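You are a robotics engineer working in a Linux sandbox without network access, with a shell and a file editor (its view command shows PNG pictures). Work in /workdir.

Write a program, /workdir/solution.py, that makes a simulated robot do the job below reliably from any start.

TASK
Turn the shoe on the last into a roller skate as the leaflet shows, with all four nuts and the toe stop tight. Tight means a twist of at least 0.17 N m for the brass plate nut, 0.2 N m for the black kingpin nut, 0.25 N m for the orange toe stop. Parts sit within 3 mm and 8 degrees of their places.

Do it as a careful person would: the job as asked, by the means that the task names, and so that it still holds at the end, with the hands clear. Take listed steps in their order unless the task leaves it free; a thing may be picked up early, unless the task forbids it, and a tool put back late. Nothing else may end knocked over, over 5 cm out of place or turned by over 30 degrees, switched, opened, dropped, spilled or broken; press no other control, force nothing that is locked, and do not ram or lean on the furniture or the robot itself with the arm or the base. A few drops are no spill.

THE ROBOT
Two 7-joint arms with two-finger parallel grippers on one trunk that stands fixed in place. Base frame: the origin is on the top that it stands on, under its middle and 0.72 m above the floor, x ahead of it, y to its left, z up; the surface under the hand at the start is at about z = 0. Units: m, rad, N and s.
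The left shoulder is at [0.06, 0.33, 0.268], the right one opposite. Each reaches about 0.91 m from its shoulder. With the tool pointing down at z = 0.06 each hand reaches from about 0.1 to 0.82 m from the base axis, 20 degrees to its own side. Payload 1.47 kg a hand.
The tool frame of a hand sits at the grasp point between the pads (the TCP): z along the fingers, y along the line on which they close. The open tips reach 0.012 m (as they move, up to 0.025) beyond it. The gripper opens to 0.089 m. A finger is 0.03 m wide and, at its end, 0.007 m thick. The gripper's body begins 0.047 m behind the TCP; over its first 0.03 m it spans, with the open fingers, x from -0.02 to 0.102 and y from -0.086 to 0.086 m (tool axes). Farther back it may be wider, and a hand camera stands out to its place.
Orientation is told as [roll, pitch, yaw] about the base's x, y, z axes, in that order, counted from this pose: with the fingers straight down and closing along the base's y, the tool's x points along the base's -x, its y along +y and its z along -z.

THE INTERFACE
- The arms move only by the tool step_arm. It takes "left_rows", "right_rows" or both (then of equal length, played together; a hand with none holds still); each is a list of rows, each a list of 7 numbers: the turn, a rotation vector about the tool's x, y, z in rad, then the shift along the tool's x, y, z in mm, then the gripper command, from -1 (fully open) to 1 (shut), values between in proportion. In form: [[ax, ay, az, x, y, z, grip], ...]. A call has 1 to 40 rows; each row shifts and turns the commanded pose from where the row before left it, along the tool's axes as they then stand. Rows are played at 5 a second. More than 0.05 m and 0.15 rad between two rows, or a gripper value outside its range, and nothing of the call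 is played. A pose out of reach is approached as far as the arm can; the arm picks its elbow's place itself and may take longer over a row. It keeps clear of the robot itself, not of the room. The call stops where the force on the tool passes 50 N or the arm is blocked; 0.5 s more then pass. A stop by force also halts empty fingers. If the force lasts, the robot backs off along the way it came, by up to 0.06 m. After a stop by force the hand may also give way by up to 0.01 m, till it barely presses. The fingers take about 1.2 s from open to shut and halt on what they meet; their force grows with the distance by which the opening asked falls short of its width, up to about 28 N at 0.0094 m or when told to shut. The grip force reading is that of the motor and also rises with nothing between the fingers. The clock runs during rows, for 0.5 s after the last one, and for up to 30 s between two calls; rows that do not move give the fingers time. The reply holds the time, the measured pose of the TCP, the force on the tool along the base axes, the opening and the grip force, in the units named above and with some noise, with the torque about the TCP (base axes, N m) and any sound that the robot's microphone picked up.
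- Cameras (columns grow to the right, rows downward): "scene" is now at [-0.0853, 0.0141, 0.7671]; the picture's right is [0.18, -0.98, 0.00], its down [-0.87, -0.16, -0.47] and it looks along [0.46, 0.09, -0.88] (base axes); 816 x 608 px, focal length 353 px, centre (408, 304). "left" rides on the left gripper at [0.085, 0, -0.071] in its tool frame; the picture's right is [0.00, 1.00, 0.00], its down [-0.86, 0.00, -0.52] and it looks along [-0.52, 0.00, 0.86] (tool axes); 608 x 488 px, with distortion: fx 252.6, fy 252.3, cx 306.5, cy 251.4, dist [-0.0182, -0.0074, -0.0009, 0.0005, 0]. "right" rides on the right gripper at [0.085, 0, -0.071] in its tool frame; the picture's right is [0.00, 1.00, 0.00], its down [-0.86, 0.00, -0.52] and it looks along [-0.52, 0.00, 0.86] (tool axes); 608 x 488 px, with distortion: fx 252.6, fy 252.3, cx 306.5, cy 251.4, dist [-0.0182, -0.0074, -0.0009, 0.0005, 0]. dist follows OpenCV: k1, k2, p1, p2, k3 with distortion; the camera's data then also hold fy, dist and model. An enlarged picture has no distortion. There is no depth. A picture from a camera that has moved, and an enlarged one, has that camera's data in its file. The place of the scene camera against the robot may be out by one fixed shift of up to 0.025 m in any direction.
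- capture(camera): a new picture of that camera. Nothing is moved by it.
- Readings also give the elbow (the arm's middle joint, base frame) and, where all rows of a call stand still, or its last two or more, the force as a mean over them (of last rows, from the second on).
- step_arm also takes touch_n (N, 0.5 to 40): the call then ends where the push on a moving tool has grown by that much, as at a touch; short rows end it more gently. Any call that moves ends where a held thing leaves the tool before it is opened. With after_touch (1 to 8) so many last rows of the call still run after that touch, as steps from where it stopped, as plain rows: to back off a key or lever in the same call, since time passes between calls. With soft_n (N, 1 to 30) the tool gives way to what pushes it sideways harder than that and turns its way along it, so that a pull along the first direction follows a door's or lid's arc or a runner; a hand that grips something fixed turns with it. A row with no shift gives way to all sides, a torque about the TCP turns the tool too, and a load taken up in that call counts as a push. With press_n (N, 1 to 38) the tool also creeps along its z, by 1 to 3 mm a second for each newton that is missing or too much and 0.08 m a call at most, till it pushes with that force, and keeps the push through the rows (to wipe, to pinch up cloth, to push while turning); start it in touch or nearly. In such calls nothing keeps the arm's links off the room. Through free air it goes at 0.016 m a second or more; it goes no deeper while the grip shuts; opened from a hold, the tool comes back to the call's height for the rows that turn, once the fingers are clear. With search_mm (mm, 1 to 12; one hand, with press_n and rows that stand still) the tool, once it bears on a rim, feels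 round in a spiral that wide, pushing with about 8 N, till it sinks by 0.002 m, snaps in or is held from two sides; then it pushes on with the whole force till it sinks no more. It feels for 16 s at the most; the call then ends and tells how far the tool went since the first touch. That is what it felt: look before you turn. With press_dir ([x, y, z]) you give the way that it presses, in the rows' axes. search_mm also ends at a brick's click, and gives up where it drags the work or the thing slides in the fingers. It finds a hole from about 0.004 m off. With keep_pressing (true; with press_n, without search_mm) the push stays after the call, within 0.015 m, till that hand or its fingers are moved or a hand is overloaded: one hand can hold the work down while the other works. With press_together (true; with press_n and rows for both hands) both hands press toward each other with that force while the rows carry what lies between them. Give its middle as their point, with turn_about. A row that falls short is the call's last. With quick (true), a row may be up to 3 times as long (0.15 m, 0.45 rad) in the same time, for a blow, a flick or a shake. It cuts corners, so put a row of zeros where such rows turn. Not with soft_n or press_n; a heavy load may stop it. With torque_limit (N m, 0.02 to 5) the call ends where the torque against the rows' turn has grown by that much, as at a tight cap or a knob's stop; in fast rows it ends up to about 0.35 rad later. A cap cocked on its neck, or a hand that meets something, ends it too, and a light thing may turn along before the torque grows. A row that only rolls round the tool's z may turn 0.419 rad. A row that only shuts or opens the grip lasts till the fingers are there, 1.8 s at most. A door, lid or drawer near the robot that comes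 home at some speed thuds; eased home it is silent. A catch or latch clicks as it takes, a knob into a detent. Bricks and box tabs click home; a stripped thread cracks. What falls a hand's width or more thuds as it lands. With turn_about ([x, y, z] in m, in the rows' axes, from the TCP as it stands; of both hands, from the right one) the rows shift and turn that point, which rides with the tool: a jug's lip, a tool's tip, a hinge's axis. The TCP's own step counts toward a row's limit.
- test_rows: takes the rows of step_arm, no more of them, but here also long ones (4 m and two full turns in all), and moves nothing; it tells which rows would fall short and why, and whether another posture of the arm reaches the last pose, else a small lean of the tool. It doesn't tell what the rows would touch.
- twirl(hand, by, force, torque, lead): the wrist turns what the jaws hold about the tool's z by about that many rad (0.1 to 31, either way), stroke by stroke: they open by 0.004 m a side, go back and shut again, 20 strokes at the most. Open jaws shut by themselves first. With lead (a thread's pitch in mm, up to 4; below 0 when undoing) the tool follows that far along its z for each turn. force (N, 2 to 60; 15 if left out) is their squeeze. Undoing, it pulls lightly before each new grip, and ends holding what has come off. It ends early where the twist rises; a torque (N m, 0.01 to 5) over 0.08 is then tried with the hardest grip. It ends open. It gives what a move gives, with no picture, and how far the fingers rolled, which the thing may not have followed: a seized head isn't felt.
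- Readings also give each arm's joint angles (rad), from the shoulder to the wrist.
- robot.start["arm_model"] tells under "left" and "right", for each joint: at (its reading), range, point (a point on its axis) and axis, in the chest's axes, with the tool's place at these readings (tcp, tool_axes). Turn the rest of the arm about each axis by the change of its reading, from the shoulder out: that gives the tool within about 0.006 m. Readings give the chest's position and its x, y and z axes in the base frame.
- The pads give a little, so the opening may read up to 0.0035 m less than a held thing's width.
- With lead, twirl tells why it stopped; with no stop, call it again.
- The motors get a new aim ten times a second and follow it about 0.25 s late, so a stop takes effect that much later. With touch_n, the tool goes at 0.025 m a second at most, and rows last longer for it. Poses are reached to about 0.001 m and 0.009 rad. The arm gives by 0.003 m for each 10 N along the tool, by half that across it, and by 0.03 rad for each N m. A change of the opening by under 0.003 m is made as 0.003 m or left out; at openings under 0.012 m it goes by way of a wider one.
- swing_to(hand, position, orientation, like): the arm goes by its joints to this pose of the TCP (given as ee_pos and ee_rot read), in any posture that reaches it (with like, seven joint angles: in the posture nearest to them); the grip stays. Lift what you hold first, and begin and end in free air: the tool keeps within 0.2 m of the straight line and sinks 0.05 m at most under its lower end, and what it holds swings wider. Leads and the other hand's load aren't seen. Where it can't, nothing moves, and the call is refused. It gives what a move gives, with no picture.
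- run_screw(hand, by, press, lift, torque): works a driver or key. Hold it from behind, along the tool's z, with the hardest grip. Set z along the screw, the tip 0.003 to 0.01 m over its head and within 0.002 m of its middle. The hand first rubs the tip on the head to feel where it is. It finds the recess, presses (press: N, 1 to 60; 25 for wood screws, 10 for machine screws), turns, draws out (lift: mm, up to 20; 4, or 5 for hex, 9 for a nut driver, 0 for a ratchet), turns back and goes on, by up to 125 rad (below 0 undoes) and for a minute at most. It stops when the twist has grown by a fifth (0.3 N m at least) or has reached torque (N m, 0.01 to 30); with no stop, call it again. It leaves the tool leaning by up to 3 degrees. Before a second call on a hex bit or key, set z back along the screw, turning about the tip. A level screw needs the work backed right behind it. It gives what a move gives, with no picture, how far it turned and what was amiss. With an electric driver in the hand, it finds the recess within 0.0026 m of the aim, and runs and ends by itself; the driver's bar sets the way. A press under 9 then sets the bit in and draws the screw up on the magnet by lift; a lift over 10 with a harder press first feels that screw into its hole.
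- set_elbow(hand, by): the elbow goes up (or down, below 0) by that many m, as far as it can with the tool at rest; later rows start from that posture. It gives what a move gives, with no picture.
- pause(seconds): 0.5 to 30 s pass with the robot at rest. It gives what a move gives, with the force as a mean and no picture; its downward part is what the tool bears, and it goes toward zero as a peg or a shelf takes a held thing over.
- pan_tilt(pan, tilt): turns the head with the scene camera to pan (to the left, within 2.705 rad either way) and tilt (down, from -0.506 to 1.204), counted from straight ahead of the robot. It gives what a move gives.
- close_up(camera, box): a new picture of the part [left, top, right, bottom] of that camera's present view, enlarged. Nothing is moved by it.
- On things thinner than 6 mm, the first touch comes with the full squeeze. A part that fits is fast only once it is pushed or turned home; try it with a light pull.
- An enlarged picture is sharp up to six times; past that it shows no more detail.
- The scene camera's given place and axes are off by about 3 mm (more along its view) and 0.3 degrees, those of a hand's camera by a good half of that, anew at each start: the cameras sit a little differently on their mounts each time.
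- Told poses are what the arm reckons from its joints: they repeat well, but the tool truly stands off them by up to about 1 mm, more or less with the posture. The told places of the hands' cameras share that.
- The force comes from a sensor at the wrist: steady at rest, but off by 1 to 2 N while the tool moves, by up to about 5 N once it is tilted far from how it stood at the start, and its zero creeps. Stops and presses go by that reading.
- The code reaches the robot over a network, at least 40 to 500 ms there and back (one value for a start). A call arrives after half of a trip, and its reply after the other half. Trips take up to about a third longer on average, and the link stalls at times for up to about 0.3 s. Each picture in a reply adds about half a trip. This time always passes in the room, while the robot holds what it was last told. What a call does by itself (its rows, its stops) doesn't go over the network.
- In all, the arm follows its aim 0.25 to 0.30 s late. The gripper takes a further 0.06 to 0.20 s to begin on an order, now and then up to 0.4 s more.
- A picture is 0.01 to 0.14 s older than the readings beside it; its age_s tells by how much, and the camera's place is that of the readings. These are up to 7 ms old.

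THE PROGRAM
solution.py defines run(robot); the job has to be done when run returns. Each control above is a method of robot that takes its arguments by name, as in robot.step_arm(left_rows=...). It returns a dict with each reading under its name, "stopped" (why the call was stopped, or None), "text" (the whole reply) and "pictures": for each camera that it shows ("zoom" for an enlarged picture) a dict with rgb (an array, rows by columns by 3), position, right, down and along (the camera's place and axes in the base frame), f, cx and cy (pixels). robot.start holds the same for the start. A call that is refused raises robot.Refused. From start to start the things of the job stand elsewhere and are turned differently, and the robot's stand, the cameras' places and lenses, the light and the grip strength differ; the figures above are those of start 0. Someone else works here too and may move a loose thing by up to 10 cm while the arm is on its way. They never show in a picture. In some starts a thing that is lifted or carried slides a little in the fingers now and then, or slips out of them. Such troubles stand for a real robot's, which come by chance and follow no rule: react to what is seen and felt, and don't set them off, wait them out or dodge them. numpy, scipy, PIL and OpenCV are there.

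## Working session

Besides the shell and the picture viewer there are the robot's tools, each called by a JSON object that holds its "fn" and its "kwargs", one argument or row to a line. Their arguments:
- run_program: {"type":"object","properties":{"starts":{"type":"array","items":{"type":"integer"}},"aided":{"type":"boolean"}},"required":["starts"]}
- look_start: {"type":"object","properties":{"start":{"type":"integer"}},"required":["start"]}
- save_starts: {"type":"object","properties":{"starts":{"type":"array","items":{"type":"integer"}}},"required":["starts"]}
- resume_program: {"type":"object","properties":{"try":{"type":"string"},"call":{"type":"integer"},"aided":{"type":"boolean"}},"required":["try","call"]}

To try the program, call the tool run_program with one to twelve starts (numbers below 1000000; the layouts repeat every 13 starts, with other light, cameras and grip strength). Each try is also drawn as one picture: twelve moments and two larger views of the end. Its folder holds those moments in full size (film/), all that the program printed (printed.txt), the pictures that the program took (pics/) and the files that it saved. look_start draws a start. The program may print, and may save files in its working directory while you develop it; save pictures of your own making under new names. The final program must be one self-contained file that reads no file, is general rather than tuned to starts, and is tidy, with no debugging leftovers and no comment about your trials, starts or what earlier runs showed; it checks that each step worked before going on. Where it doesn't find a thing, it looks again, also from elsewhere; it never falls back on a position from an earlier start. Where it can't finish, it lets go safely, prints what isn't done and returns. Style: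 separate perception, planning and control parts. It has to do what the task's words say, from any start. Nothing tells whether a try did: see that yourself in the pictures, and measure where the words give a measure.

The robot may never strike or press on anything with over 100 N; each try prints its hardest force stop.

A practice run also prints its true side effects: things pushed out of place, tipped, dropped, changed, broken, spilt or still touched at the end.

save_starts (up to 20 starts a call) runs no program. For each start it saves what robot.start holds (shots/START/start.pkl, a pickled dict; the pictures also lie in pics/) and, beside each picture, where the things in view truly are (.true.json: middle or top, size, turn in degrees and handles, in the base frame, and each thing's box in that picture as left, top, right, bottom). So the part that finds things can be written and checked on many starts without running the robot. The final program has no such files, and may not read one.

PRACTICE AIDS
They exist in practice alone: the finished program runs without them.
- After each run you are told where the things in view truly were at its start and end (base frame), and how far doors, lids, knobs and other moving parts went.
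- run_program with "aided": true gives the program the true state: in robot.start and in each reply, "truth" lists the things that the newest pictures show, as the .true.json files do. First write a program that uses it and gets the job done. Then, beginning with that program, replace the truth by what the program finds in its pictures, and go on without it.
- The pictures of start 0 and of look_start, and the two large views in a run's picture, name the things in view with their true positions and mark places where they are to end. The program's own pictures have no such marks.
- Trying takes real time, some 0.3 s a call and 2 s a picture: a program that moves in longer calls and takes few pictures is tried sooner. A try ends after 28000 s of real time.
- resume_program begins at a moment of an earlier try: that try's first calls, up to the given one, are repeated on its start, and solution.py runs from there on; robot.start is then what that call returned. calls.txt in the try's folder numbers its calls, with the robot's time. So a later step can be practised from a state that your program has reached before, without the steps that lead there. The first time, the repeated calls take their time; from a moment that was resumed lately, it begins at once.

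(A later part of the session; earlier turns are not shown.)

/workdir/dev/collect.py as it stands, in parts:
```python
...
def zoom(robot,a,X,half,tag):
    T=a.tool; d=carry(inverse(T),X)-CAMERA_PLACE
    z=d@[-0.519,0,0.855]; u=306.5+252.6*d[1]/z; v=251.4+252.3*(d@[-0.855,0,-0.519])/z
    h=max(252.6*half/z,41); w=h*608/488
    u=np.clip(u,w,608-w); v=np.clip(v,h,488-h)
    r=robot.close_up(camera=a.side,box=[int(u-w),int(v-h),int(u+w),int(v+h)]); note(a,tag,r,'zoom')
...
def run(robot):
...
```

{"fn": "run_program", "kwargs": {
  "starts": [13,14,15,16,17,18,19,20,21,22,24,25],
  "aided": true
}}

```text
start 13: the program ran to its end; ended at 126 s after 133 calls; force stops 0; side effects: none; picture: runs/013_start13/film.png
truly, at the start (base frame, m): blue skate plate middle [0.412, 0.053, 0.049], turned 90.0 degrees; red truck cushion middle [0.221, 0.477, 0.012], turned -29.0 degrees; skate truck middle [0.369, -0.18, 0.035], turned 179.0 degrees; white truck cushion middle [0.347, 0.223, 0.017], turned -102.0 degrees; cushion retainer middle [0.287, 0.369, 0.021], turned 90.0 degrees; red truck cushion middle [0.346, 0.457, 0.017], turned 14.0 degrees; skate truck middle [0.438, -0.351, 0.033], turned -87.0 degrees; white truck cushion middle [0.36, 0.132, 0.017], turned -119.0 degrees; cushion retainer middle [0.287, 0.431, 0.021], turned 90.0 degrees; green toe spacer middle [0.454, -0.178, 0.016], turned 37.0 degrees; brass plate nut middle [0.221, 0.366, 0.017], turned -152.0 degrees; black kingpin nut middle [0.285, 0.313, 0.017], turned -151.0 degrees; brass plate nut middle [0.175, 0.22, 0.017], turned -104.0 degrees; black kingpin nut middle [0.28, 0.228, 0.017], turned -38.0 degrees; orange toe stop middle [0.24, -0.265, 0.027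], turned 165.0 degrees; skate shoe middle [0.267, 0.05, 0.09], turned 90.0 degrees
truly, at the end (base frame, m): blue skate plate middle [0.412, 0.053, 0.049], turned 90.0 degrees; red truck cushion middle [0.134, 0.495, 0.006], turned -2.0 degrees; skate truck middle [0.369, -0.18, 0.035], turned 179.0 degrees; cushion retainer middle [0.287, 0.369, 0.021], turned 90.0 degrees; red truck cushion middle [0.346, 0.457, 0.017], turned 14.0 degrees; skate truck middle [0.438, -0.351, 0.033], turned -87.0 degrees; cushion retainer middle [0.287, 0.431, 0.021], turned 90.0 degrees; green toe spacer middle [0.454, -0.178, 0.016], turned 37.0 degrees; black kingpin nut middle [0.285, 0.313, 0.017], turned -151.0 degrees; brass plate nut middle [0.175, 0.22, 0.017], turned -104.0 degrees; black kingpin nut middle [0.28, 0.228, 0.017], turned -38.0 degrees; orange toe stop middle [0.24, -0.265, 0.027], turned 165.0 degrees

start 14: the program ran to its end; ended at 173 s after 135 calls; force stops 0; side effects: none; picture: runs/013_start14/film.png
truly, at the start (base frame, m): blue skate plate middle [0.412, 0.053, 0.049], turned 90.0 degrees; red truck cushion middle [0.332, 0.435, 0.017], turned -45.0 degrees; skate truck middle [0.201, -0.2, 0.035], turned 10.0 degrees; white truck cushion middle [0.474, 0.014, 0.012], turned -125.0 degrees; cushion retainer middle [0.287, 0.369, 0.021], turned 90.0 degrees; red truck cushion middle [0.477, 0.36, 0.011], turned 82.0 degrees; skate truck middle [0.269, -0.357, 0.038], turned -65.0 degrees; white truck cushion middle [0.181, 0.292, 0.017], turned 139.0 degrees; cushion retainer middle [0.287, 0.431, 0.021], turned 90.0 degrees; green toe spacer middle [0.455, -0.201, 0.016], turned 135.0 degrees; brass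 plate nut middle [0.36, 0.18, 0.017], turned -64.0 degrees; black kingpin nut middle [0.474, 0.238, 0.013], turned 90.0 degrees; brass plate nut middle [0.364, 0.297, 0.017], turned -96.0 degrees; black kingpin nut middle [0.18, 0.238, 0.017], turned -19.0 degrees; orange toe stop middle [0.388, -0.34, 0.027], turned -66.0 degrees; skate shoe middle [0.267, 0.05, 0.09], turned 90.0 degrees
truly, at the end (base frame, m): blue skate plate middle [0.412, 0.053, 0.049], turned 90.0 degrees; red truck cushion middle [0.332, 0.435, 0.017], turned -45.0 degrees; skate truck middle [0.201, -0.2, 0.035], turned 10.0 degrees; white truck cushion middle [0.474, 0.014, 0.012], turned -125.0 degrees; cushion retainer middle [0.287, 0.369, 0.021], turned 90.0 degrees; red truck cushion middle [0.477, 0.36, 0.011], turned 82.0 degrees; skate truck middle [0.269, -0.357, 0.038], turned -65.0 degrees; white truck cushion middle [0.181, 0.292, 0.017], turned 139.0 degrees; cushion retainer middle [0.287, 0.431, 0.021], turned 90.0 degrees; green toe spacer middle [0.455, -0.201, 0.016], turned 135.0 degrees; brass plate nut middle [0.36, 0.18, 0.017], turned -64.0 degrees; black kingpin nut middle [0.474, 0.238, 0.013], turned 90.0 degrees; brass plate nut middle [0.364, 0.297, 0.017], turned -96.0 degrees; black kingpin nut middle [0.18, 0.238, 0.017], turned -19.0 degrees; orange toe stop middle [0.388, -0.34, 0.027], turned -66.0 degrees

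start 15: the program ran to its end; ended at 124 s after 135 calls; force stops 0; side effects: none; picture: runs/013_start15/film.png
truly, at the start (base frame, m): blue skate plate middle [0.412, 0.053, 0.049], turned 90.0 degrees; red truck cushion middle [0.203, 0.292, 0.017], turned 139.0 degrees; skate truck middle [0.272, -0.181, 0.038], turned 90.0 degrees; white truck cushion middle [0.459, 0.281, 0.017], turned 137.0 degrees; cushion retainer middle [0.287, 0.369, 0.021], turned 90.0 degrees; red truck cushion middle [0.24, 0.396, 0.017], turned 64.0 degrees; skate truck middle [0.298, -0.359, 0.034], turned 91.0 degrees; white truck cushion middle [0.332, 0.369, 0.017], turned 19.0 degrees; cushion retainer middle [0.287, 0.431, 0.021], turned 90.0 degrees; green toe spacer middle [0.184, -0.127, 0.016], turned 84.0 degrees; brass plate nut middle [0.364, 0.484, 0.01], turned 179.0 degrees; black kingpin nut middle [0.385, 0.23, 0.017], turned 37.0 degrees; brass plate nut middle [0.431, 0.406, 0.017], turned -152.0 degrees; black kingpin nut middle [0.442, 0.349, 0.017], turned -121.0 degrees; orange toe stop middle [0.42, -0.362, 0.027], turned -30.0 degrees; skate shoe middle [0.267, 0.05, 0.09], turned 90.0 degrees
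truly, at the end (base frame, m): blue skate plate middle [0.412, 0.053, 0.049], turned 90.0 degrees; red truck cushion middle [0.203, 0.292, 0.017], turned 139.0 degrees; skate truck middle [0.272, -0.181, 0.038], turned 90.0 degrees; white truck cushion middle [0.459, 0.281, 0.017], turned 137.0 degrees; cushion retainer middle [0.287, 0.369, 0.021], turned 90.0 degrees; red truck cushion middle [0.24, 0.396, 0.017], turned 64.0 degrees; skate truck middle [0.298, -0.359, 0.034], turned 91.0 degrees; white truck cushion middle [0.332, 0.369, 0.017], turned 19.0 degrees; cushion retainer middle [0.287, 0.431, 0.021], turned 90.0 degrees; green toe spacer middle [0.184, -0.127, 0.016], turned 84.0 degrees; brass plate nut middle [0.364, 0.484, 0.01], turned 179.0 degrees; black kingpin nut middle [0.385, 0.23, 0.017], turned 37.0 degrees; brass plate nut middle [0.431, 0.406, 0.017], turned -152.0 degrees; black kingpin nut middle [0.442, 0.349, 0.017], turned -121.0 degrees; orange toe stop middle [0.42, -0.362, 0.027], turned -30.0 degrees

start 16: the program ran to its end; ended at 147 s after 138 calls; force stops 0; side effects: none; picture: runs/013_start16/film.png
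truly, at the start (base frame, m): blue skate plate middle [0.412, 0.053, 0.049], turned 90.0 degrees; red truck cushion middle [0.231, 0.384, 0.017], turned 168.0 degrees; skate truck middle [0.314, -0.264, 0.035], turned 11.0 degrees; white truck cushion middle [0.415, 0.449, 0.017], turned -154.0 degrees; cushion retainer middle [0.287, 0.369, 0.021], turned 90.0 degrees; red truck cushion middle [0.464, 0.175, 0.017], turned -41.0 degrees; skate truck middle [0.222, -0.313, 0.035], turned 174.0 degrees; white truck cushion middle [0.434, 0.226, 0.017], turned -105.0 degrees; cushion retainer middle [0.287, 0.431, 0.021], turned 90.0 degrees; green toe spacer middle [0.211, -0.216, 0.016], turned -35.0 degrees; brass plate nut middle [0.36, 0.347, 0.017], turned 76.0 degrees; black kingpin nut middle [0.176, 0.311, 0.017], turned -5.0 degrees; brass plate nut middle [0.463, -0.033, 0.017], turned -171.0 degrees; black kingpin nut middle [0.402, 0.372, 0.017], turned -161.0 degrees; orange toe stop middle [0.296, -0.156, 0.027], turned 86.0 degrees; skate shoe middle [0.267, 0.05, 0.09], turned 90.0 degrees
truly, at the end (base frame, m): blue skate plate middle [0.412, 0.053, 0.049], turned 90.0 degrees; red truck cushion middle [0.231, 0.384, 0.017], turned 168.0 degrees; skate truck middle [0.314, -0.264, 0.035], turned 11.0 degrees; white truck cushion middle [0.415, 0.449, 0.017], turned -154.0 degrees; cushion retainer middle [0.287, 0.369, 0.021], turned 90.0 degrees; red truck cushion middle [0.464, 0.175, 0.017], turned -41.0 degrees; skate truck middle [0.222, -0.313, 0.035], turned 174.0 degrees; white truck cushion middle [0.434, 0.226, 0.017], turned -105.0 degrees; cushion retainer middle [0.287, 0.431, 0.021], turned 90.0 degrees; green toe spacer middle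 [0.211, -0.216, 0.016], turned -35.0 degrees; brass plate nut middle [0.36, 0.347, 0.017], turned 76.0 degrees; black kingpin nut middle [0.176, 0.311, 0.017], turned -5.0 degrees; brass plate nut middle [0.463, -0.033, 0.017], turned -171.0 degrees; black kingpin nut middle [0.402, 0.372, 0.017], turned -161.0 degrees; orange toe stop middle [0.296, -0.156, 0.027], turned 86.0 degrees

start 17: the program ran to its end; ended at 161 s after 137 calls; force stops 0; side effects: none; picture: runs/013_start17/film.png
truly, at the start (base frame, m): blue skate plate middle [0.412, 0.053, 0.049], turned 90.0 degrees; red truck cushion middle [0.364, 0.195, 0.017], turned -160.0 degrees; skate truck middle [0.205, -0.18, 0.035], turned 139.0 degrees; white truck cushion middle [0.331, 0.3, 0.017], turned -46.0 degrees; cushion retainer middle [0.287, 0.369, 0.021], turned 90.0 degrees; red truck cushion middle [0.463, 0.16, 0.017], turned -174.0 degrees; skate truck middle [0.335, -0.381, 0.031], turned 117.0 degrees; white truck cushion middle [0.213, 0.251, 0.017], turned 51.0 degrees; cushion retainer middle [0.287, 0.431, 0.021], turned 90.0 degrees; green toe spacer middle [0.303, -0.241, 0.016], turned 133.0 degrees; brass plate nut middle [0.183, 0.322, 0.017], turned 24.0 degrees; black kingpin nut middle [0.373, 0.401, 0.017], turned 7.0 degrees; brass plate nut middle [0.228, 0.307, 0.017], turned 118.0 degrees; black kingpin nut middle [0.396, 0.468, 0.017], turned -110.0 degrees; orange toe stop middle [0.442, -0.287, 0.027], turned 62.0 degrees; skate shoe middle [0.267, 0.05, 0.09], turned 90.0 degrees
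truly, at the end (base frame, m): blue skate plate middle [0.412, 0.053, 0.049], turned 90.0 degrees; skate truck middle [0.205, -0.18, 0.035], turned 139.0 degrees; white truck cushion middle [0.331, 0.3, 0.017], turned -46.0 degrees; cushion retainer middle [0.287, 0.369, 0.021], turned 90.0 degrees; red truck cushion middle [0.463, 0.16, 0.017], turned -174.0 degrees; skate truck middle [0.335, -0.381, 0.031], turned 117.0 degrees; white truck cushion middle [0.213, 0.251, 0.017], turned 51.0 degrees; cushion retainer middle [0.287, 0.431, 0.021], turned 90.0 degrees; green toe spacer middle [0.303, -0.241, 0.016], turned 133.0 degrees; black kingpin nut middle [0.373, 0.401, 0.017], turned 7.0 degrees; brass plate nut middle [0.228, 0.307, 0.017], turned 118.0 degrees; black kingpin nut middle [0.396, 0.468, 0.017], turned -110.0 degrees; orange toe stop middle [0.442, -0.287, 0.027], turned 62.0 degrees

start 18: the program ran to its end; ended at 156 s after 137 calls; force stops 0; side effects: none; picture: runs/013_start18/film.png
truly, at the start (base frame, m): blue skate plate middle [0.412, 0.053, 0.049], turned 90.0 degrees; red truck cushion middle [0.484, 0.393, 0.011], turned 85.0 degrees; skate truck middle [0.258, -0.171, 0.035], turned -45.0 degrees; white truck cushion middle [0.175, 0.102, 0.017], turned -7.0 degrees; cushion retainer middle [0.287, 0.369, 0.021], turned 90.0 degrees; red truck cushion middle [0.235, 0.478, 0.012], turned -112.0 degrees; skate truck middle [0.355, -0.399, 0.025], turned 92.0 degrees; white truck cushion middle [0.371, 0.258, 0.017], turned -6.0 degrees; cushion retainer middle [0.287, 0.431, 0.021], turned 90.0 degrees; green toe spacer middle [0.378, -0.154, 0.016], turned 128.0 degrees; brass plate nut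 middle [0.477, 0.074, 0.011], turned -100.0 degrees; black kingpin nut middle [0.264, 0.319, 0.017], turned 77.0 degrees; brass plate nut middle [0.426, 0.456, 0.017], turned 7.0 degrees; black kingpin nut middle [0.431, 0.228, 0.017], turned 18.0 degrees; orange toe stop middle [0.215, -0.321, 0.027], turned 149.0 degrees; skate shoe middle [0.267, 0.05, 0.09], turned 90.0 degrees
truly, at the end (base frame, m): blue skate plate middle [0.412, 0.053, 0.049], turned 90.0 degrees; red truck cushion middle [0.484, 0.393, 0.011], turned 85.0 degrees; skate truck middle [0.258, -0.171, 0.035], turned -45.0 degrees; white truck cushion middle [0.175, 0.102, 0.017], turned -7.0 degrees; cushion retainer middle [0.287, 0.369, 0.021], turned 90.0 degrees; red truck cushion middle [0.235, 0.478, 0.012], turned -112.0 degrees; skate truck middle [0.355, -0.399, 0.025], turned 92.0 degrees; white truck cushion middle [0.371, 0.258, 0.017], turned -6.0 degrees; cushion retainer middle [0.287, 0.431, 0.021], turned 90.0 degrees; green toe spacer middle [0.378, -0.154, 0.016], turned 128.0 degrees; brass plate nut middle [0.477, 0.074, 0.011], turned -100.0 degrees; black kingpin nut middle [0.264, 0.319, 0.017], turned 77.0 degrees; brass plate nut middle [0.426, 0.456, 0.017], turned 7.0 degrees; black kingpin nut middle [0.431, 0.228, 0.017], turned 18.0 degrees; orange toe stop middle [0.215, -0.321, 0.027], turned 149.0 degrees

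start 19: the program ran to its end; ended at 127 s after 135 calls; force stops 0; side effects: none; picture: runs/013_start19/film.png
truly, at the start (base frame, m): blue skate plate middle [0.412, 0.053, 0.049], turned 90.0 degrees; red truck cushion middle [0.385, 0.422, 0.017], turned -156.0 degrees; skate truck middle [0.272, -0.181, 0.038], turned 90.0 degrees; white truck cushion middle [0.458, 0.289, 0.017], turned -169.0 degrees; cushion retainer middle [0.287, 0.369, 0.021], turned 90.0 degrees; red truck cushion middle [0.367, 0.153, 0.017], turned 177.0 degrees; skate truck middle [0.257, -0.403, 0.027], turned 106.0 degrees; white truck cushion middle [0.294, 0.236, 0.017], turned 63.0 degrees; cushion retainer middle [0.287, 0.431, 0.021], turned 90.0 degrees; green toe spacer middle [0.452, -0.336, 0.016], turned 87.0 degrees; brass plate nut middle [0.384, 0.292, 0.017], turned -60.0 degrees; black kingpin nut middle [0.196, 0.361, 0.017], turned -107.0 degrees; brass plate nut middle [0.428, 0.391, 0.017], turned 164.0 degrees; black kingpin nut middle [0.2, 0.46, 0.017], turned 94.0 degrees; orange toe stop middle [0.388, -0.346, 0.027], turned 109.0 degrees; skate shoe middle [0.267, 0.05, 0.09], turned 90.0 degrees
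truly, at the end (base frame, m): blue skate plate middle [0.412, 0.053, 0.049], turned 90.0 degrees; red truck cushion middle [0.385, 0.422, 0.017], turned -156.0 degrees; skate truck middle [0.272, -0.181, 0.038], turned 90.0 degrees; white truck cushion middle [0.458, 0.289, 0.017], turned -169.0 degrees; cushion retainer middle [0.287, 0.369, 0.021], turned 90.0 degrees; skate truck middle [0.257, -0.403, 0.027], turned 106.0 degrees; white truck cushion middle [0.294, 0.236, 0.017], turned 63.0 degrees; cushion retainer middle [0.287, 0.431, 0.021], turned 90.0 degrees; green toe spacer middle [0.452, -0.336, 0.016], turned 87.0 degrees; brass plate nut middle [0.384, 0.292, 0.017], turned -60.0 degrees; black kingpin nut middle [0.196, 0.361, 0.017], turned -107.0 degrees; brass plate nut middle [0.428, 0.391, 0.017], turned 164.0 degrees; black kingpin nut middle [0.2, 0.46, 0.017], turned 94.0 degrees; orange toe stop middle [0.388, -0.346, 0.027], turned 109.0 degrees

start 20: the program ran to its end; ended at 137 s after 136 calls; force stops 0; side effects: none; picture: runs/013_start20/film.png
truly, at the start (base frame, m): blue skate plate middle [0.412, 0.053, 0.049], turned 90.0 degrees; red truck cushion middle [0.407, 0.468, 0.017], turned 80.0 degrees; skate truck middle [0.23, -0.335, 0.036], turned -93.0 degrees; white truck cushion middle [0.403, 0.27, 0.017], turned -134.0 degrees; cushion retainer middle [0.287, 0.369, 0.021], turned 90.0 degrees; red truck cushion middle [0.241, 0.434, 0.017], turned 77.0 degrees; skate truck middle [0.4, -0.377, 0.032], turned 112.0 degrees; white truck cushion middle [0.198, 0.277, 0.017], turned 29.0 degrees; cushion retainer middle [0.287, 0.431, 0.021], turned 90.0 degrees; green toe spacer middle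 [0.308, -0.141, 0.016], turned 101.0 degrees; brass plate nut middle [0.456, 0.18, 0.017], turned 92.0 degrees; black kingpin nut middle [0.458, 0.413, 0.017], turned -122.0 degrees; brass plate nut middle [0.172, 0.195, 0.017], turned -104.0 degrees; black kingpin nut middle [0.315, 0.266, 0.017], turned -126.0 degrees; orange toe stop middle [0.381, -0.236, 0.027], turned 118.0 degrees; skate shoe middle [0.267, 0.05, 0.09], turned 90.0 degrees
truly, at the end (base frame, m): blue skate plate middle [0.412, 0.053, 0.049], turned 90.0 degrees; red truck cushion middle [0.407, 0.468, 0.017], turned 80.0 degrees; skate truck middle [0.23, -0.335, 0.036], turned -93.0 degrees; white truck cushion middle [0.403, 0.27, 0.017], turned -134.0 degrees; cushion retainer middle [0.287, 0.369, 0.021], turned 90.0 degrees; red truck cushion middle [0.241, 0.434, 0.017], turned 77.0 degrees; skate truck middle [0.4, -0.377, 0.032], turned 112.0 degrees; white truck cushion middle [0.198, 0.277, 0.017], turned 29.0 degrees; cushion retainer middle [0.287, 0.431, 0.021], turned 90.0 degrees; green toe spacer middle [0.308, -0.141, 0.016], turned 101.0 degrees; brass plate nut middle [0.456, 0.18, 0.017], turned 92.0 degrees; black kingpin nut middle [0.458, 0.413, 0.017], turned -122.0 degrees; brass plate nut middle [0.172, 0.195, 0.017], turned -104.0 degrees; black kingpin nut middle [0.315, 0.266, 0.017], turned -126.0 degrees; orange toe stop middle [0.381, -0.236, 0.027], turned 118.0 degrees

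start 21: the program ran to its end; ended at 149 s after 137 calls; force stops 0; side effects: none; picture: runs/013_start21/film.png
truly, at the start (base frame, m): blue skate plate middle [0.412, 0.053, 0.049], turned 90.0 degrees; red truck cushion middle [0.173, -0.043, 0.017], turned 35.0 degrees; skate truck middle [0.327, -0.143, 0.035], turned -105.0 degrees; white truck cushion middle [0.262, 0.304, 0.017], turned 14.0 degrees; cushion retainer middle [0.287, 0.369, 0.021], turned 90.0 degrees; red truck cushion middle [0.248, 0.397, 0.017], turned 76.0 degrees; skate truck middle [0.379, -0.32, 0.035], turned -27.0 degrees; white truck cushion middle [0.222, 0.468, 0.017], turned -151.0 degrees; cushion retainer middle [0.287, 0.431, 0.021], turned 90.0 degrees; green toe spacer middle [0.279, -0.269, 0.016], turned -135.0 degrees; brass plate nut middle [0.451, 0.386, 0.017], turned -73.0 degrees; black kingpin nut middle [0.177, 0.261, 0.017], turned 26.0 degrees; brass plate nut middle [0.176, 0.154, 0.017], turned 12.0 degrees; black kingpin nut middle [0.478, 0.209, 0.012], turned -90.0 degrees; orange toe stop middle [0.241, -0.436, 0.016], turned 135.0 degrees; skate shoe middle [0.267, 0.05, 0.09], turned 90.0 degrees
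truly, at the end (base frame, m): blue skate plate middle [0.412, 0.053, 0.049], turned 90.0 degrees; red truck cushion middle [0.173, -0.043, 0.017], turned 35.0 degrees; skate truck middle [0.327, -0.143, 0.035], turned -105.0 degrees; white truck cushion middle [0.262, 0.304, 0.017], turned 14.0 degrees; cushion retainer middle [0.287, 0.369, 0.021], turned 90.0 degrees; red truck cushion middle [0.248, 0.397, 0.017], turned 76.0 degrees; skate truck middle [0.379, -0.32, 0.035], turned -27.0 degrees; white truck cushion middle [0.222, 0.468, 0.017], turned -151.0 degrees; cushion retainer middle [0.287, 0.431, 0.021], turned 90.0 degrees; green toe spacer middle [0.279, -0.269, 0.016], turned -135.0 degrees; brass plate nut middle [0.451, 0.386, 0.017], turned -73.0 degrees; black kingpin nut middle [0.177, 0.261, 0.017], turned 26.0 degrees; brass plate nut middle [0.176, 0.154, 0.017], turned 12.0 degrees; black kingpin nut middle [0.478, 0.209, 0.012], turned -90.0 degrees; orange toe stop middle [0.241, -0.436, 0.016], turned 135.0 degrees

start 22: the program ran to its end; ended at 125 s after 131 calls; force stops 0; side effects: none; picture: runs/013_start22/film.png
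truly, at the start (base frame, m): blue skate plate middle [0.412, 0.053, 0.049], turned 90.0 degrees; red truck cushion middle [0.337, 0.432, 0.017], turned 79.0 degrees; skate truck middle [0.207, -0.207, 0.035], turned -133.0 degrees; white truck cushion middle [0.461, 0.31, 0.017], turned -166.0 degrees; cushion retainer middle [0.287, 0.369, 0.021], turned 90.0 degrees; red truck cushion middle [0.284, 0.305, 0.017], turned -31.0 degrees; skate truck middle [0.316, -0.332, 0.035], turned 1.0 degrees; white truck cushion middle [0.182, 0.231, 0.017], turned -22.0 degrees; cushion retainer middle [0.287, 0.431, 0.021], turned 90.0 degrees; green toe spacer middle [0.241, -0.321, 0.016], turned -156.0 degrees; brass plate nut middle [0.304, 0.232, 0.017], turned 35.0 degrees; black kingpin nut middle [0.211, 0.421, 0.017], turned 61.0 degrees; brass plate nut middle [0.477, 0.141, 0.011], turned -169.0 degrees; black kingpin nut middle [0.216, 0.302, 0.017], turned -97.0 degrees; orange toe stop middle [0.347, -0.161, 0.027], turned 90.0 degrees; skate shoe middle [0.267, 0.05, 0.09], turned 90.0 degrees
truly, at the end (base frame, m): blue skate plate middle [0.412, 0.053, 0.049], turned 90.0 degrees; red truck cushion middle [0.337, 0.432, 0.017], turned 79.0 degrees; skate truck middle [0.207, -0.207, 0.035], turned -133.0 degrees; white truck cushion middle [0.461, 0.31, 0.017], turned -166.0 degrees; cushion retainer middle [0.287, 0.369, 0.021], turned 90.0 degrees; red truck cushion middle [0.284, 0.305, 0.017], turned -31.0 degrees; skate truck middle [0.316, -0.332, 0.035], turned 1.0 degrees; white truck cushion middle [0.182, 0.231, 0.017], turned -22.0 degrees; cushion retainer middle [0.287, 0.431, 0.021], turned 90.0 degrees; green toe spacer middle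 [0.241, -0.321, 0.016], turned -156.0 degrees; brass plate nut middle [0.304, 0.232, 0.017], turned 35.0 degrees; black kingpin nut middle [0.211, 0.421, 0.017], turned 61.0 degrees; brass plate nut middle [0.477, 0.141, 0.011], turned -169.0 degrees; black kingpin nut middle [0.216, 0.302, 0.017], turned -97.0 degrees; orange toe stop middle [0.347, -0.161, 0.027], turned 90.0 degrees

start 24: the program ran to its end; ended at 134 s after 134 calls; force stops 0; side effects: none; picture: runs/013_start24/film.png
truly, at the start (base frame, m): blue skate plate middle [0.412, 0.003, 0.049], turned 90.0 degrees; red truck cushion middle [0.196, 0.307, 0.017], turned 35.0 degrees; skate truck middle [0.217, -0.189, 0.035], turned -88.0 degrees; white truck cushion middle [0.275, 0.438, 0.011], turned 0.0 degrees; cushion retainer middle [0.287, 0.319, 0.021], turned 90.0 degrees; red truck cushion middle [0.456, 0.272, 0.017], turned 19.0 degrees; skate truck middle [0.284, -0.284, 0.035], turned -75.0 degrees; white truck cushion middle [0.341, 0.192, 0.017], turned 145.0 degrees; cushion retainer middle [0.287, 0.381, 0.021], turned 90.0 degrees; green toe spacer middle [0.452, -0.367, 0.016], turned 43.0 degrees; brass plate nut middle [0.205, 0.246, 0.017], turned -174.0 degrees; black kingpin nut middle [0.353, 0.238, 0.017], turned 141.0 degrees; brass plate nut middle [0.195, 0.204, 0.017], turned 168.0 degrees; black kingpin nut middle [0.284, 0.188, 0.017], turned -131.0 degrees; orange toe stop middle [0.381, -0.419, 0.027], turned -99.0 degrees; skate shoe middle [0.267, 0.0, 0.09], turned 90.0 degrees
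truly, at the end (base frame, m): blue skate plate middle [0.412, 0.003, 0.049], turned 90.0 degrees; red truck cushion middle [0.196, 0.307, 0.017], turned 35.0 degrees; skate truck middle [0.217, -0.189, 0.035], turned -88.0 degrees; white truck cushion middle [0.275, 0.438, 0.011], turned 0.0 degrees; cushion retainer middle [0.287, 0.319, 0.021], turned 90.0 degrees; red truck cushion middle [0.456, 0.272, 0.017], turned 19.0 degrees; skate truck middle [0.284, -0.284, 0.035], turned -75.0 degrees; white truck cushion middle [0.341, 0.192, 0.017], turned 145.0 degrees; cushion retainer middle [0.287, 0.381, 0.021], turned 90.0 degrees; green toe spacer middle [0.452, -0.367, 0.016], turned 43.0 degrees; brass plate nut middle [0.205, 0.246, 0.017], turned -174.0 degrees; black kingpin nut middle [0.353, 0.238, 0.017], turned 141.0 degrees; brass plate nut middle [0.195, 0.204, 0.017], turned 168.0 degrees; black kingpin nut middle [0.284, 0.188, 0.017], turned -131.0 degrees; orange toe stop middle [0.381, -0.419, 0.027], turned -99.0 degrees

start 25: the program ran to its end; ended at 142 s after 135 calls; force stops 0; side effects: none; picture: runs/013_start25/film.png
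truly, at the start (base frame, m): blue skate plate middle [0.412, 0.053, 0.049], turned 90.0 degrees; red truck cushion middle [0.36, 0.029, 0.017], turned -32.0 degrees; skate truck middle [0.222, -0.208, 0.035], turned -125.0 degrees; white truck cushion middle [0.464, 0.433, 0.017], turned -76.0 degrees; cushion retainer middle [0.287, 0.369, 0.021], turned 90.0 degrees; red truck cushion middle [0.253, 0.248, 0.017], turned 138.0 degrees; skate truck middle [0.415, -0.395, 0.025], turned 90.0 degrees; white truck cushion middle [0.197, 0.323, 0.017], turned -169.0 degrees; cushion retainer middle [0.287, 0.431, 0.021], turned 90.0 degrees; green toe spacer middle [0.465, -0.089, 0.016], turned 48.0 degrees; brass plate nut middle [0.22, 0.443, 0.017], turned -48.0 degrees; black kingpin nut middle [0.35, 0.414, 0.017], turned -87.0 degrees; brass plate nut middle [0.371, 0.315, 0.017], turned -81.0 degrees; black kingpin nut middle [0.199, 0.236, 0.017], turned -132.0 degrees; orange toe stop middle [0.461, -0.261, 0.027], turned -93.0 degrees; skate shoe middle [0.267, 0.05, 0.09], turned 90.0 degrees
truly, at the end (base frame, m): blue skate plate middle [0.412, 0.053, 0.049], turned 90.0 degrees; red truck cushion middle [0.36, 0.029, 0.017], turned -32.0 degrees; skate truck middle [0.222, -0.208, 0.035], turned -125.0 degrees; white truck cushion middle [0.464, 0.433, 0.017], turned -76.0 degrees; cushion retainer middle [0.287, 0.369, 0.021], turned 90.0 degrees; red truck cushion middle [0.253, 0.248, 0.017], turned 138.0 degrees; skate truck middle [0.415, -0.395, 0.025], turned 90.0 degrees; white truck cushion middle [0.197, 0.323, 0.017], turned -169.0 degrees; cushion retainer middle [0.287, 0.431, 0.021], turned 90.0 degrees; green toe spacer middle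 [0.465, -0.089, 0.016], turned 48.0 degrees; brass plate nut middle [0.22, 0.443, 0.017], turned -48.0 degrees; black kingpin nut middle [0.35, 0.414, 0.017], turned -87.0 degrees; brass plate nut middle [0.371, 0.315, 0.017], turned -81.0 degrees; black kingpin nut middle [0.199, 0.236, 0.017], turned -132.0 degrees; orange toe stop middle [0.461, -0.261, 0.027], turned -93.0 degrees
```

```bash
cd /workdir
grep -h -v '^t:\|^left_\|^right_\|went\|^cpu\|^chest\|^head' runs/013_start*/log.txt | grep -v '\[.*\.\]$' | cut -c1-330 | sed -E 's/[0-9.]+/N/g' | sort | uniq -c | sort -rn | head -20; grep -h went runs/013_start*/log.txt | sed -E 's/.*off ([0-9.]+) .*/\1/' | sort -n | tail -5; grep -h went runs/013_start14/log.txt | head -30 | cut -c1-140; grep -B3 -A3 "refus\|no " runs/013_start*/log.txt | cut -c1-200 | head -60
```

```text
    155 every row is in reach 
     15 no second view
     11 every row is in reach {'stopped': None, 'every row is in reach': ''}
      3 left hand would fall short: row N (row N: the arm would meet the robot's body; short by N m and N rad; no clear posture reaches the last pose from here; it does with the tool turned by [-N, N, N] rad about the base axes) 
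      1 left hand would fall short: row N, N (row N: the arm would meet the robot's body; short by N m and N rad; no clear posture reaches the last pose from here; it does with the tool turned by [-N, N, N] rad about the base axes) 
0.154
0.157
0.164
0.178
0.202
right went 1 [ 290. -280.  330.] [ 0.21 -0.84  0.    2.42  0.    1.56 -2.49] off 0.038 [0.4  0.29] t 2.0
right went 1 [ 400. -250.  329.] [ 0.23 -0.44  0.    2.17  0.    1.41 -1.34] off 0.005 [0.61 0.25] t 4.8
right went 1 [ 331. -429.  330.] [-0.35 -0.65  0.    2.32  0.    1.47 -1.4 ] off 0.014 [1.17 0.16] t 7.8
left went 1 [290. 300. 330.] [ 0.13 -0.85  0.    2.43 -0.    1.57 -2.58] off 0.025 [0.68 0.28] t 10.2
left went 1 [400. 330. 330.] [-0.   -0.47  0.    2.2  -0.    1.42 -1.57] off 0.005 [0.37 0.24] t 12.8
left went 1 [430.  35. 330.] [ 0.67 -0.02  0.    1.77 -0.    1.39 -2.47] off 0.052 [1.21 0.16] t 16.3
left went 1 [210.  74. 330.] [ 1.04 -0.62  0.    2.3  -0.    1.46 -2.1 ] off 0.003 [0.14 0.2 ] t 19.3
left went 1 [330. 430. 330.] [-0.36 -0.65  0.    2.32 -0.    1.47 -1.4 ] off 0.014 [0.65 0.37] t 22.4
left went 1 [267.  94. 321.] [ 0.85 -0.56  0.    2.29 -0.    1.42 -2.29] off 0.007 [0.58 0.16] t 26.0
left went 1 [267.  34. 225.] [ 0.96 -0.36  0.    2.41 -0.    1.1  -2.18] off 0.012 [0.64 0.24] t 28.0
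left went 1 [267.  34. 226.] [ 0.96 -0.36  0.    2.41 -0.    1.1  -0.61] off 0.042 [0.66 0.01] t 31.3
left went 1 [267.  34. 226.] [ 0.96 -0.36  0.    2.41 -0.    1.1   0.96] off 0.07 [0.5  0.09] t 34.6
left went 1 [267.  34. 226.] [ 0.96 -0.36  0.    2.41 -0.    1.1   2.53] off 0.04 [0.42 0.12] t 37.9
left went 1 [330. 430. 330.] [-0.36 -0.65  0.    2.32 -0.    1.47 -1.4 ] off 0.015 [0.58 0.31] t 43.9
right went 1 [268. -26. 321.] [ 0.97 -0.38  0.    2.15  0.    1.37  0.97] off 0.036 [0.54 0.12] t 48.5
right went 1 [267.  34. 226.] [ 1.05 -0.16  0.    2.22  0.    1.08  2.62] off 0.045 [0.54 0.26] t 52.0
right went 1 [268.  34. 226.] [ 1.05 -0.16  0.    2.22  0.    1.08  1.05] off 0.026 [0.81 0.19] t 55.3
right went 1 [267.  34. 226.] [ 1.05 -0.16  0.    2.22  0.    1.08 -0.52] off 0.018 [0.53 0.21] t 58.6
right went 1 [267.  34. 226.] [ 1.05 -0.16  0.    2.22  0.    1.08 -2.09] off 0.098 [0.51 0.29] t 61.9
right went 1 [ 330. -431.  330.] [-0.35 -0.65  0.    2.32  0.    1.47 -1.4 ] off 0.014 [0.74 0.12] t 65.0
left went 1 [488.  97. 111.] [ 0.5   0.21  0.    2.14 -0.    0.79 -1.25] off 0.023 [0.55 0.26] t 69.2
left went 1 [474.  14.  97.] [ 0.65  0.33  0.    2.01 -0.    0.8  -2.23] off 0.024 [0.42 0.18] t 72.5
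left went 2 [336.  34. 247.] [ 0.82 -0.23  0.    2.23 -0.    1.14  0.12] off 0.075 [0.27 0.14] t 79.0
left went 1 [397. 137. 177.] [ 0.52 -0.21  0.    2.41 -0.    0.94 -0.88] off 0.006 [0.94 0.19] t 82.4
left went 1 [412.  53. 149.] [ 0.67  0.03  0.    2.25 -0.    0.86 -0.9 ] off 0.08 [0.22 0.25] t 85.0
left went 1 [375. 263. 116.] [ 0.21 -0.32  0.    2.72  0.    0.74 -1.54] off 0.008 [0.94 0.02] t 88.4
left went 1 [431. 311. 112.] [ 0.05 -0.14  0.    2.56  0.    0.72 -1.  ] off 0.016 [1.17 0.35] t 92.1
left went 1 [474. 237.  98.] [ 0.22  0.06  0.    2.39 -0.    0.7  -1.09] off 0.066 [0.73 0.15] t 94.6
left went 1 [241. 260. 176.] [ 0.37 -1.07  0.    2.95  0.    1.26 -2.43] off 0.02 [0.74 0.33] t 98.2
left went 2 [204. 262.  94.] [ 0.03 -0.75  0.    3.06  0.33  1.15 -2.51] off 0.007 [0.86 0.28] t 103.2
runs/013_start13/log.txt-skate board [317.  50.  18.]
runs/013_start13/log.txt-left went 1 [342.  50. 246.] [ 0.78 -0.25  0.    2.25  0.    1.14  0.78] off 0.024 [0.58 0.3 ] t 55.3
runs/013_start13/log.txt-cpu 0.19
runs/013_start13/log.txt:no second view
runs/013_start13/log.txt-blue skate plate [412.  53.  49.]
runs/013_start13/log.txt-left went 1 [369. -21. 178.] [0.85 0.05 0.   2.13 0.   0.96 1.89] off 0.133 [0.67 0.19] t 57.9
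runs/013_start13/log.txt-cpu 0.06
--
runs/013_start13/log.txt-white truck cushion [360. 132.  17.]
runs/013_start13/log.txt-left went 2 [375. 216. 116.] [ 0.35 -0.27  0.    2.68  0.    0.74 -1.4 ] off 0.009 [0.26 0.18] t 65.8
runs/013_start13/log.txt-cpu 0.13
runs/013_start13/log.txt:no second view
runs/013_start13/log.txt-brass plate nut [175. 220.  17.]
runs/013_start13/log.txt-left went 2 [236. 242. 176.] [ 0.46 -1.05  0.    2.95  0.    1.25 -2.33] off 0.018 [0.53 0.31] t 69.6
runs/013_start13/log.txt-cpu 0.22
runs/013_start13/log.txt:no second view
runs/013_start13/log.txt-white truck cushion [347. 223.  17.]
runs/013_start13/log.txt-left went 1 [332. 306. 116.] [ 0.09 -0.52  0.    2.87  0.    0.79 -1.31] off 0.009 [0.33 0.24] t 72.1
runs/013_start13/log.txt-cpu 0.05
--
runs/013_start14/log.txt-skate board [317.  50.  18.]
runs/013_start14/log.txt-left went 2 [336.  34. 247.] [ 0.82 -0.23  0.    2.23 -0.    1.14  0.12] off 0.075 [0.27 0.14] t 79.0
runs/013_start14/log.txt-cpu 0.22
runs/013_start14/log.txt:no second view
runs/013_start14/log.txt-blue skate plate [412.  53.  49.]
runs/013_start14/log.txt-left went 1 [397. 137. 177.] [ 0.52 -0.21  0.    2.41 -0.    0.94 -0.88] off 0.006 [0.94 0.19] t 82.4
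runs/013_start14/log.txt-cpu 0.04
--
runs/013_start14/log.txt-brass plate nut [360. 180.  17.]
runs/013_start14/log.txt-left went 1 [375. 263. 116.] [ 0.21 -0.32  0.    2.72  0.    0.74 -1.54] off 0.008 [0.94 0.02] t 88.4
runs/013_start14/log.txt-cpu 0.06
runs/013_start14/log.txt:no second view
runs/013_start14/log.txt-black kingpin nut [474. 238.  13.]
runs/013_start14/log.txt-left went 1 [431. 311. 112.] [ 0.05 -0.14  0.    2.56  0.    0.72 -1.  ] off 0.016 [1.17 0.35] t 92.1
runs/013_start14/log.txt-cpu 0.06
--
runs/013_start15/log.txt-left went 1 [283. 321. 116.] [ 0.04 -0.79  0.    3.02 -0.    0.91 -2.75] off 0.038 [0.25 0.32] t 69.6
runs/013_start15/log.txt-cpu 0.09
runs/013_start15/log.txt-left went 1 [220. 292. 100.] [ 0.18 -0.81  0.    3.05  0.04  1.11 -2.98] off 0.008 [0.59 0.24] t 71.5
runs/013_start15/log.txt:left hand would fall short: row 2 (row 2: the arm would meet the robot's body; short by 0.021 m and 0.0 rad; no clear posture reaches the last pose from here; it does with the
runs/013_start15/log.txt-black kingpin nut [442. 349.  17.]
runs/013_start15/log.txt-left went 1 [428. 433. 116.] [-0.27 -0.12  0.    2.52 -0.    0.73 -1.67] off 0.004 [0.44 0.02] t 74.0
runs/013_start15/log.txt-cpu 0.05
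--
runs/013_start17/log.txt-skate board [317.  50.  18.]
runs/013_start17/log.txt-left went 1 [342.  50. 247.] [ 0.78 -0.25  0.    2.25 -0.    1.14  0.78] off 0.042 [0.35 0.23] t 65.9
runs/013_start17/log.txt-cpu 0.18
runs/013_start17/log.txt:no second view
runs/013_start17/log.txt-blue skate plate [412.  53.  49.]
runs/013_start17/log.txt-left went 1 [369. -21. 178.] [ 0.85  0.05  0.    2.13 -0.    0.96  1.9 ] off 0.15 [0.1  0.24] t 69.3
runs/013_start17/log.txt-cpu 0.05
--
runs/013_start19/log.txt-skate board [317.  50.  18.]
runs/013_start19/log.txt-left went 1 [342.  50. 246.] [ 0.78 -0.25  0.    2.25  0.    1.14  0.78] off 0.043 [0.71 0.33] t 54.8
runs/013_start19/log.txt-cpu 0.17
runs/013_start19/log.txt:no second view
runs/013_start19/log.txt-blue skate plate [412.  53.  49.]
runs/013_start19/log.txt-left went 1 [370. -21. 178.] [0.85 0.05 0.   2.13 0.   0.96 1.89] off 0.15 [0.59 0.31] t 57.4
runs/013_start19/log.txt-cpu 0.05
--
```

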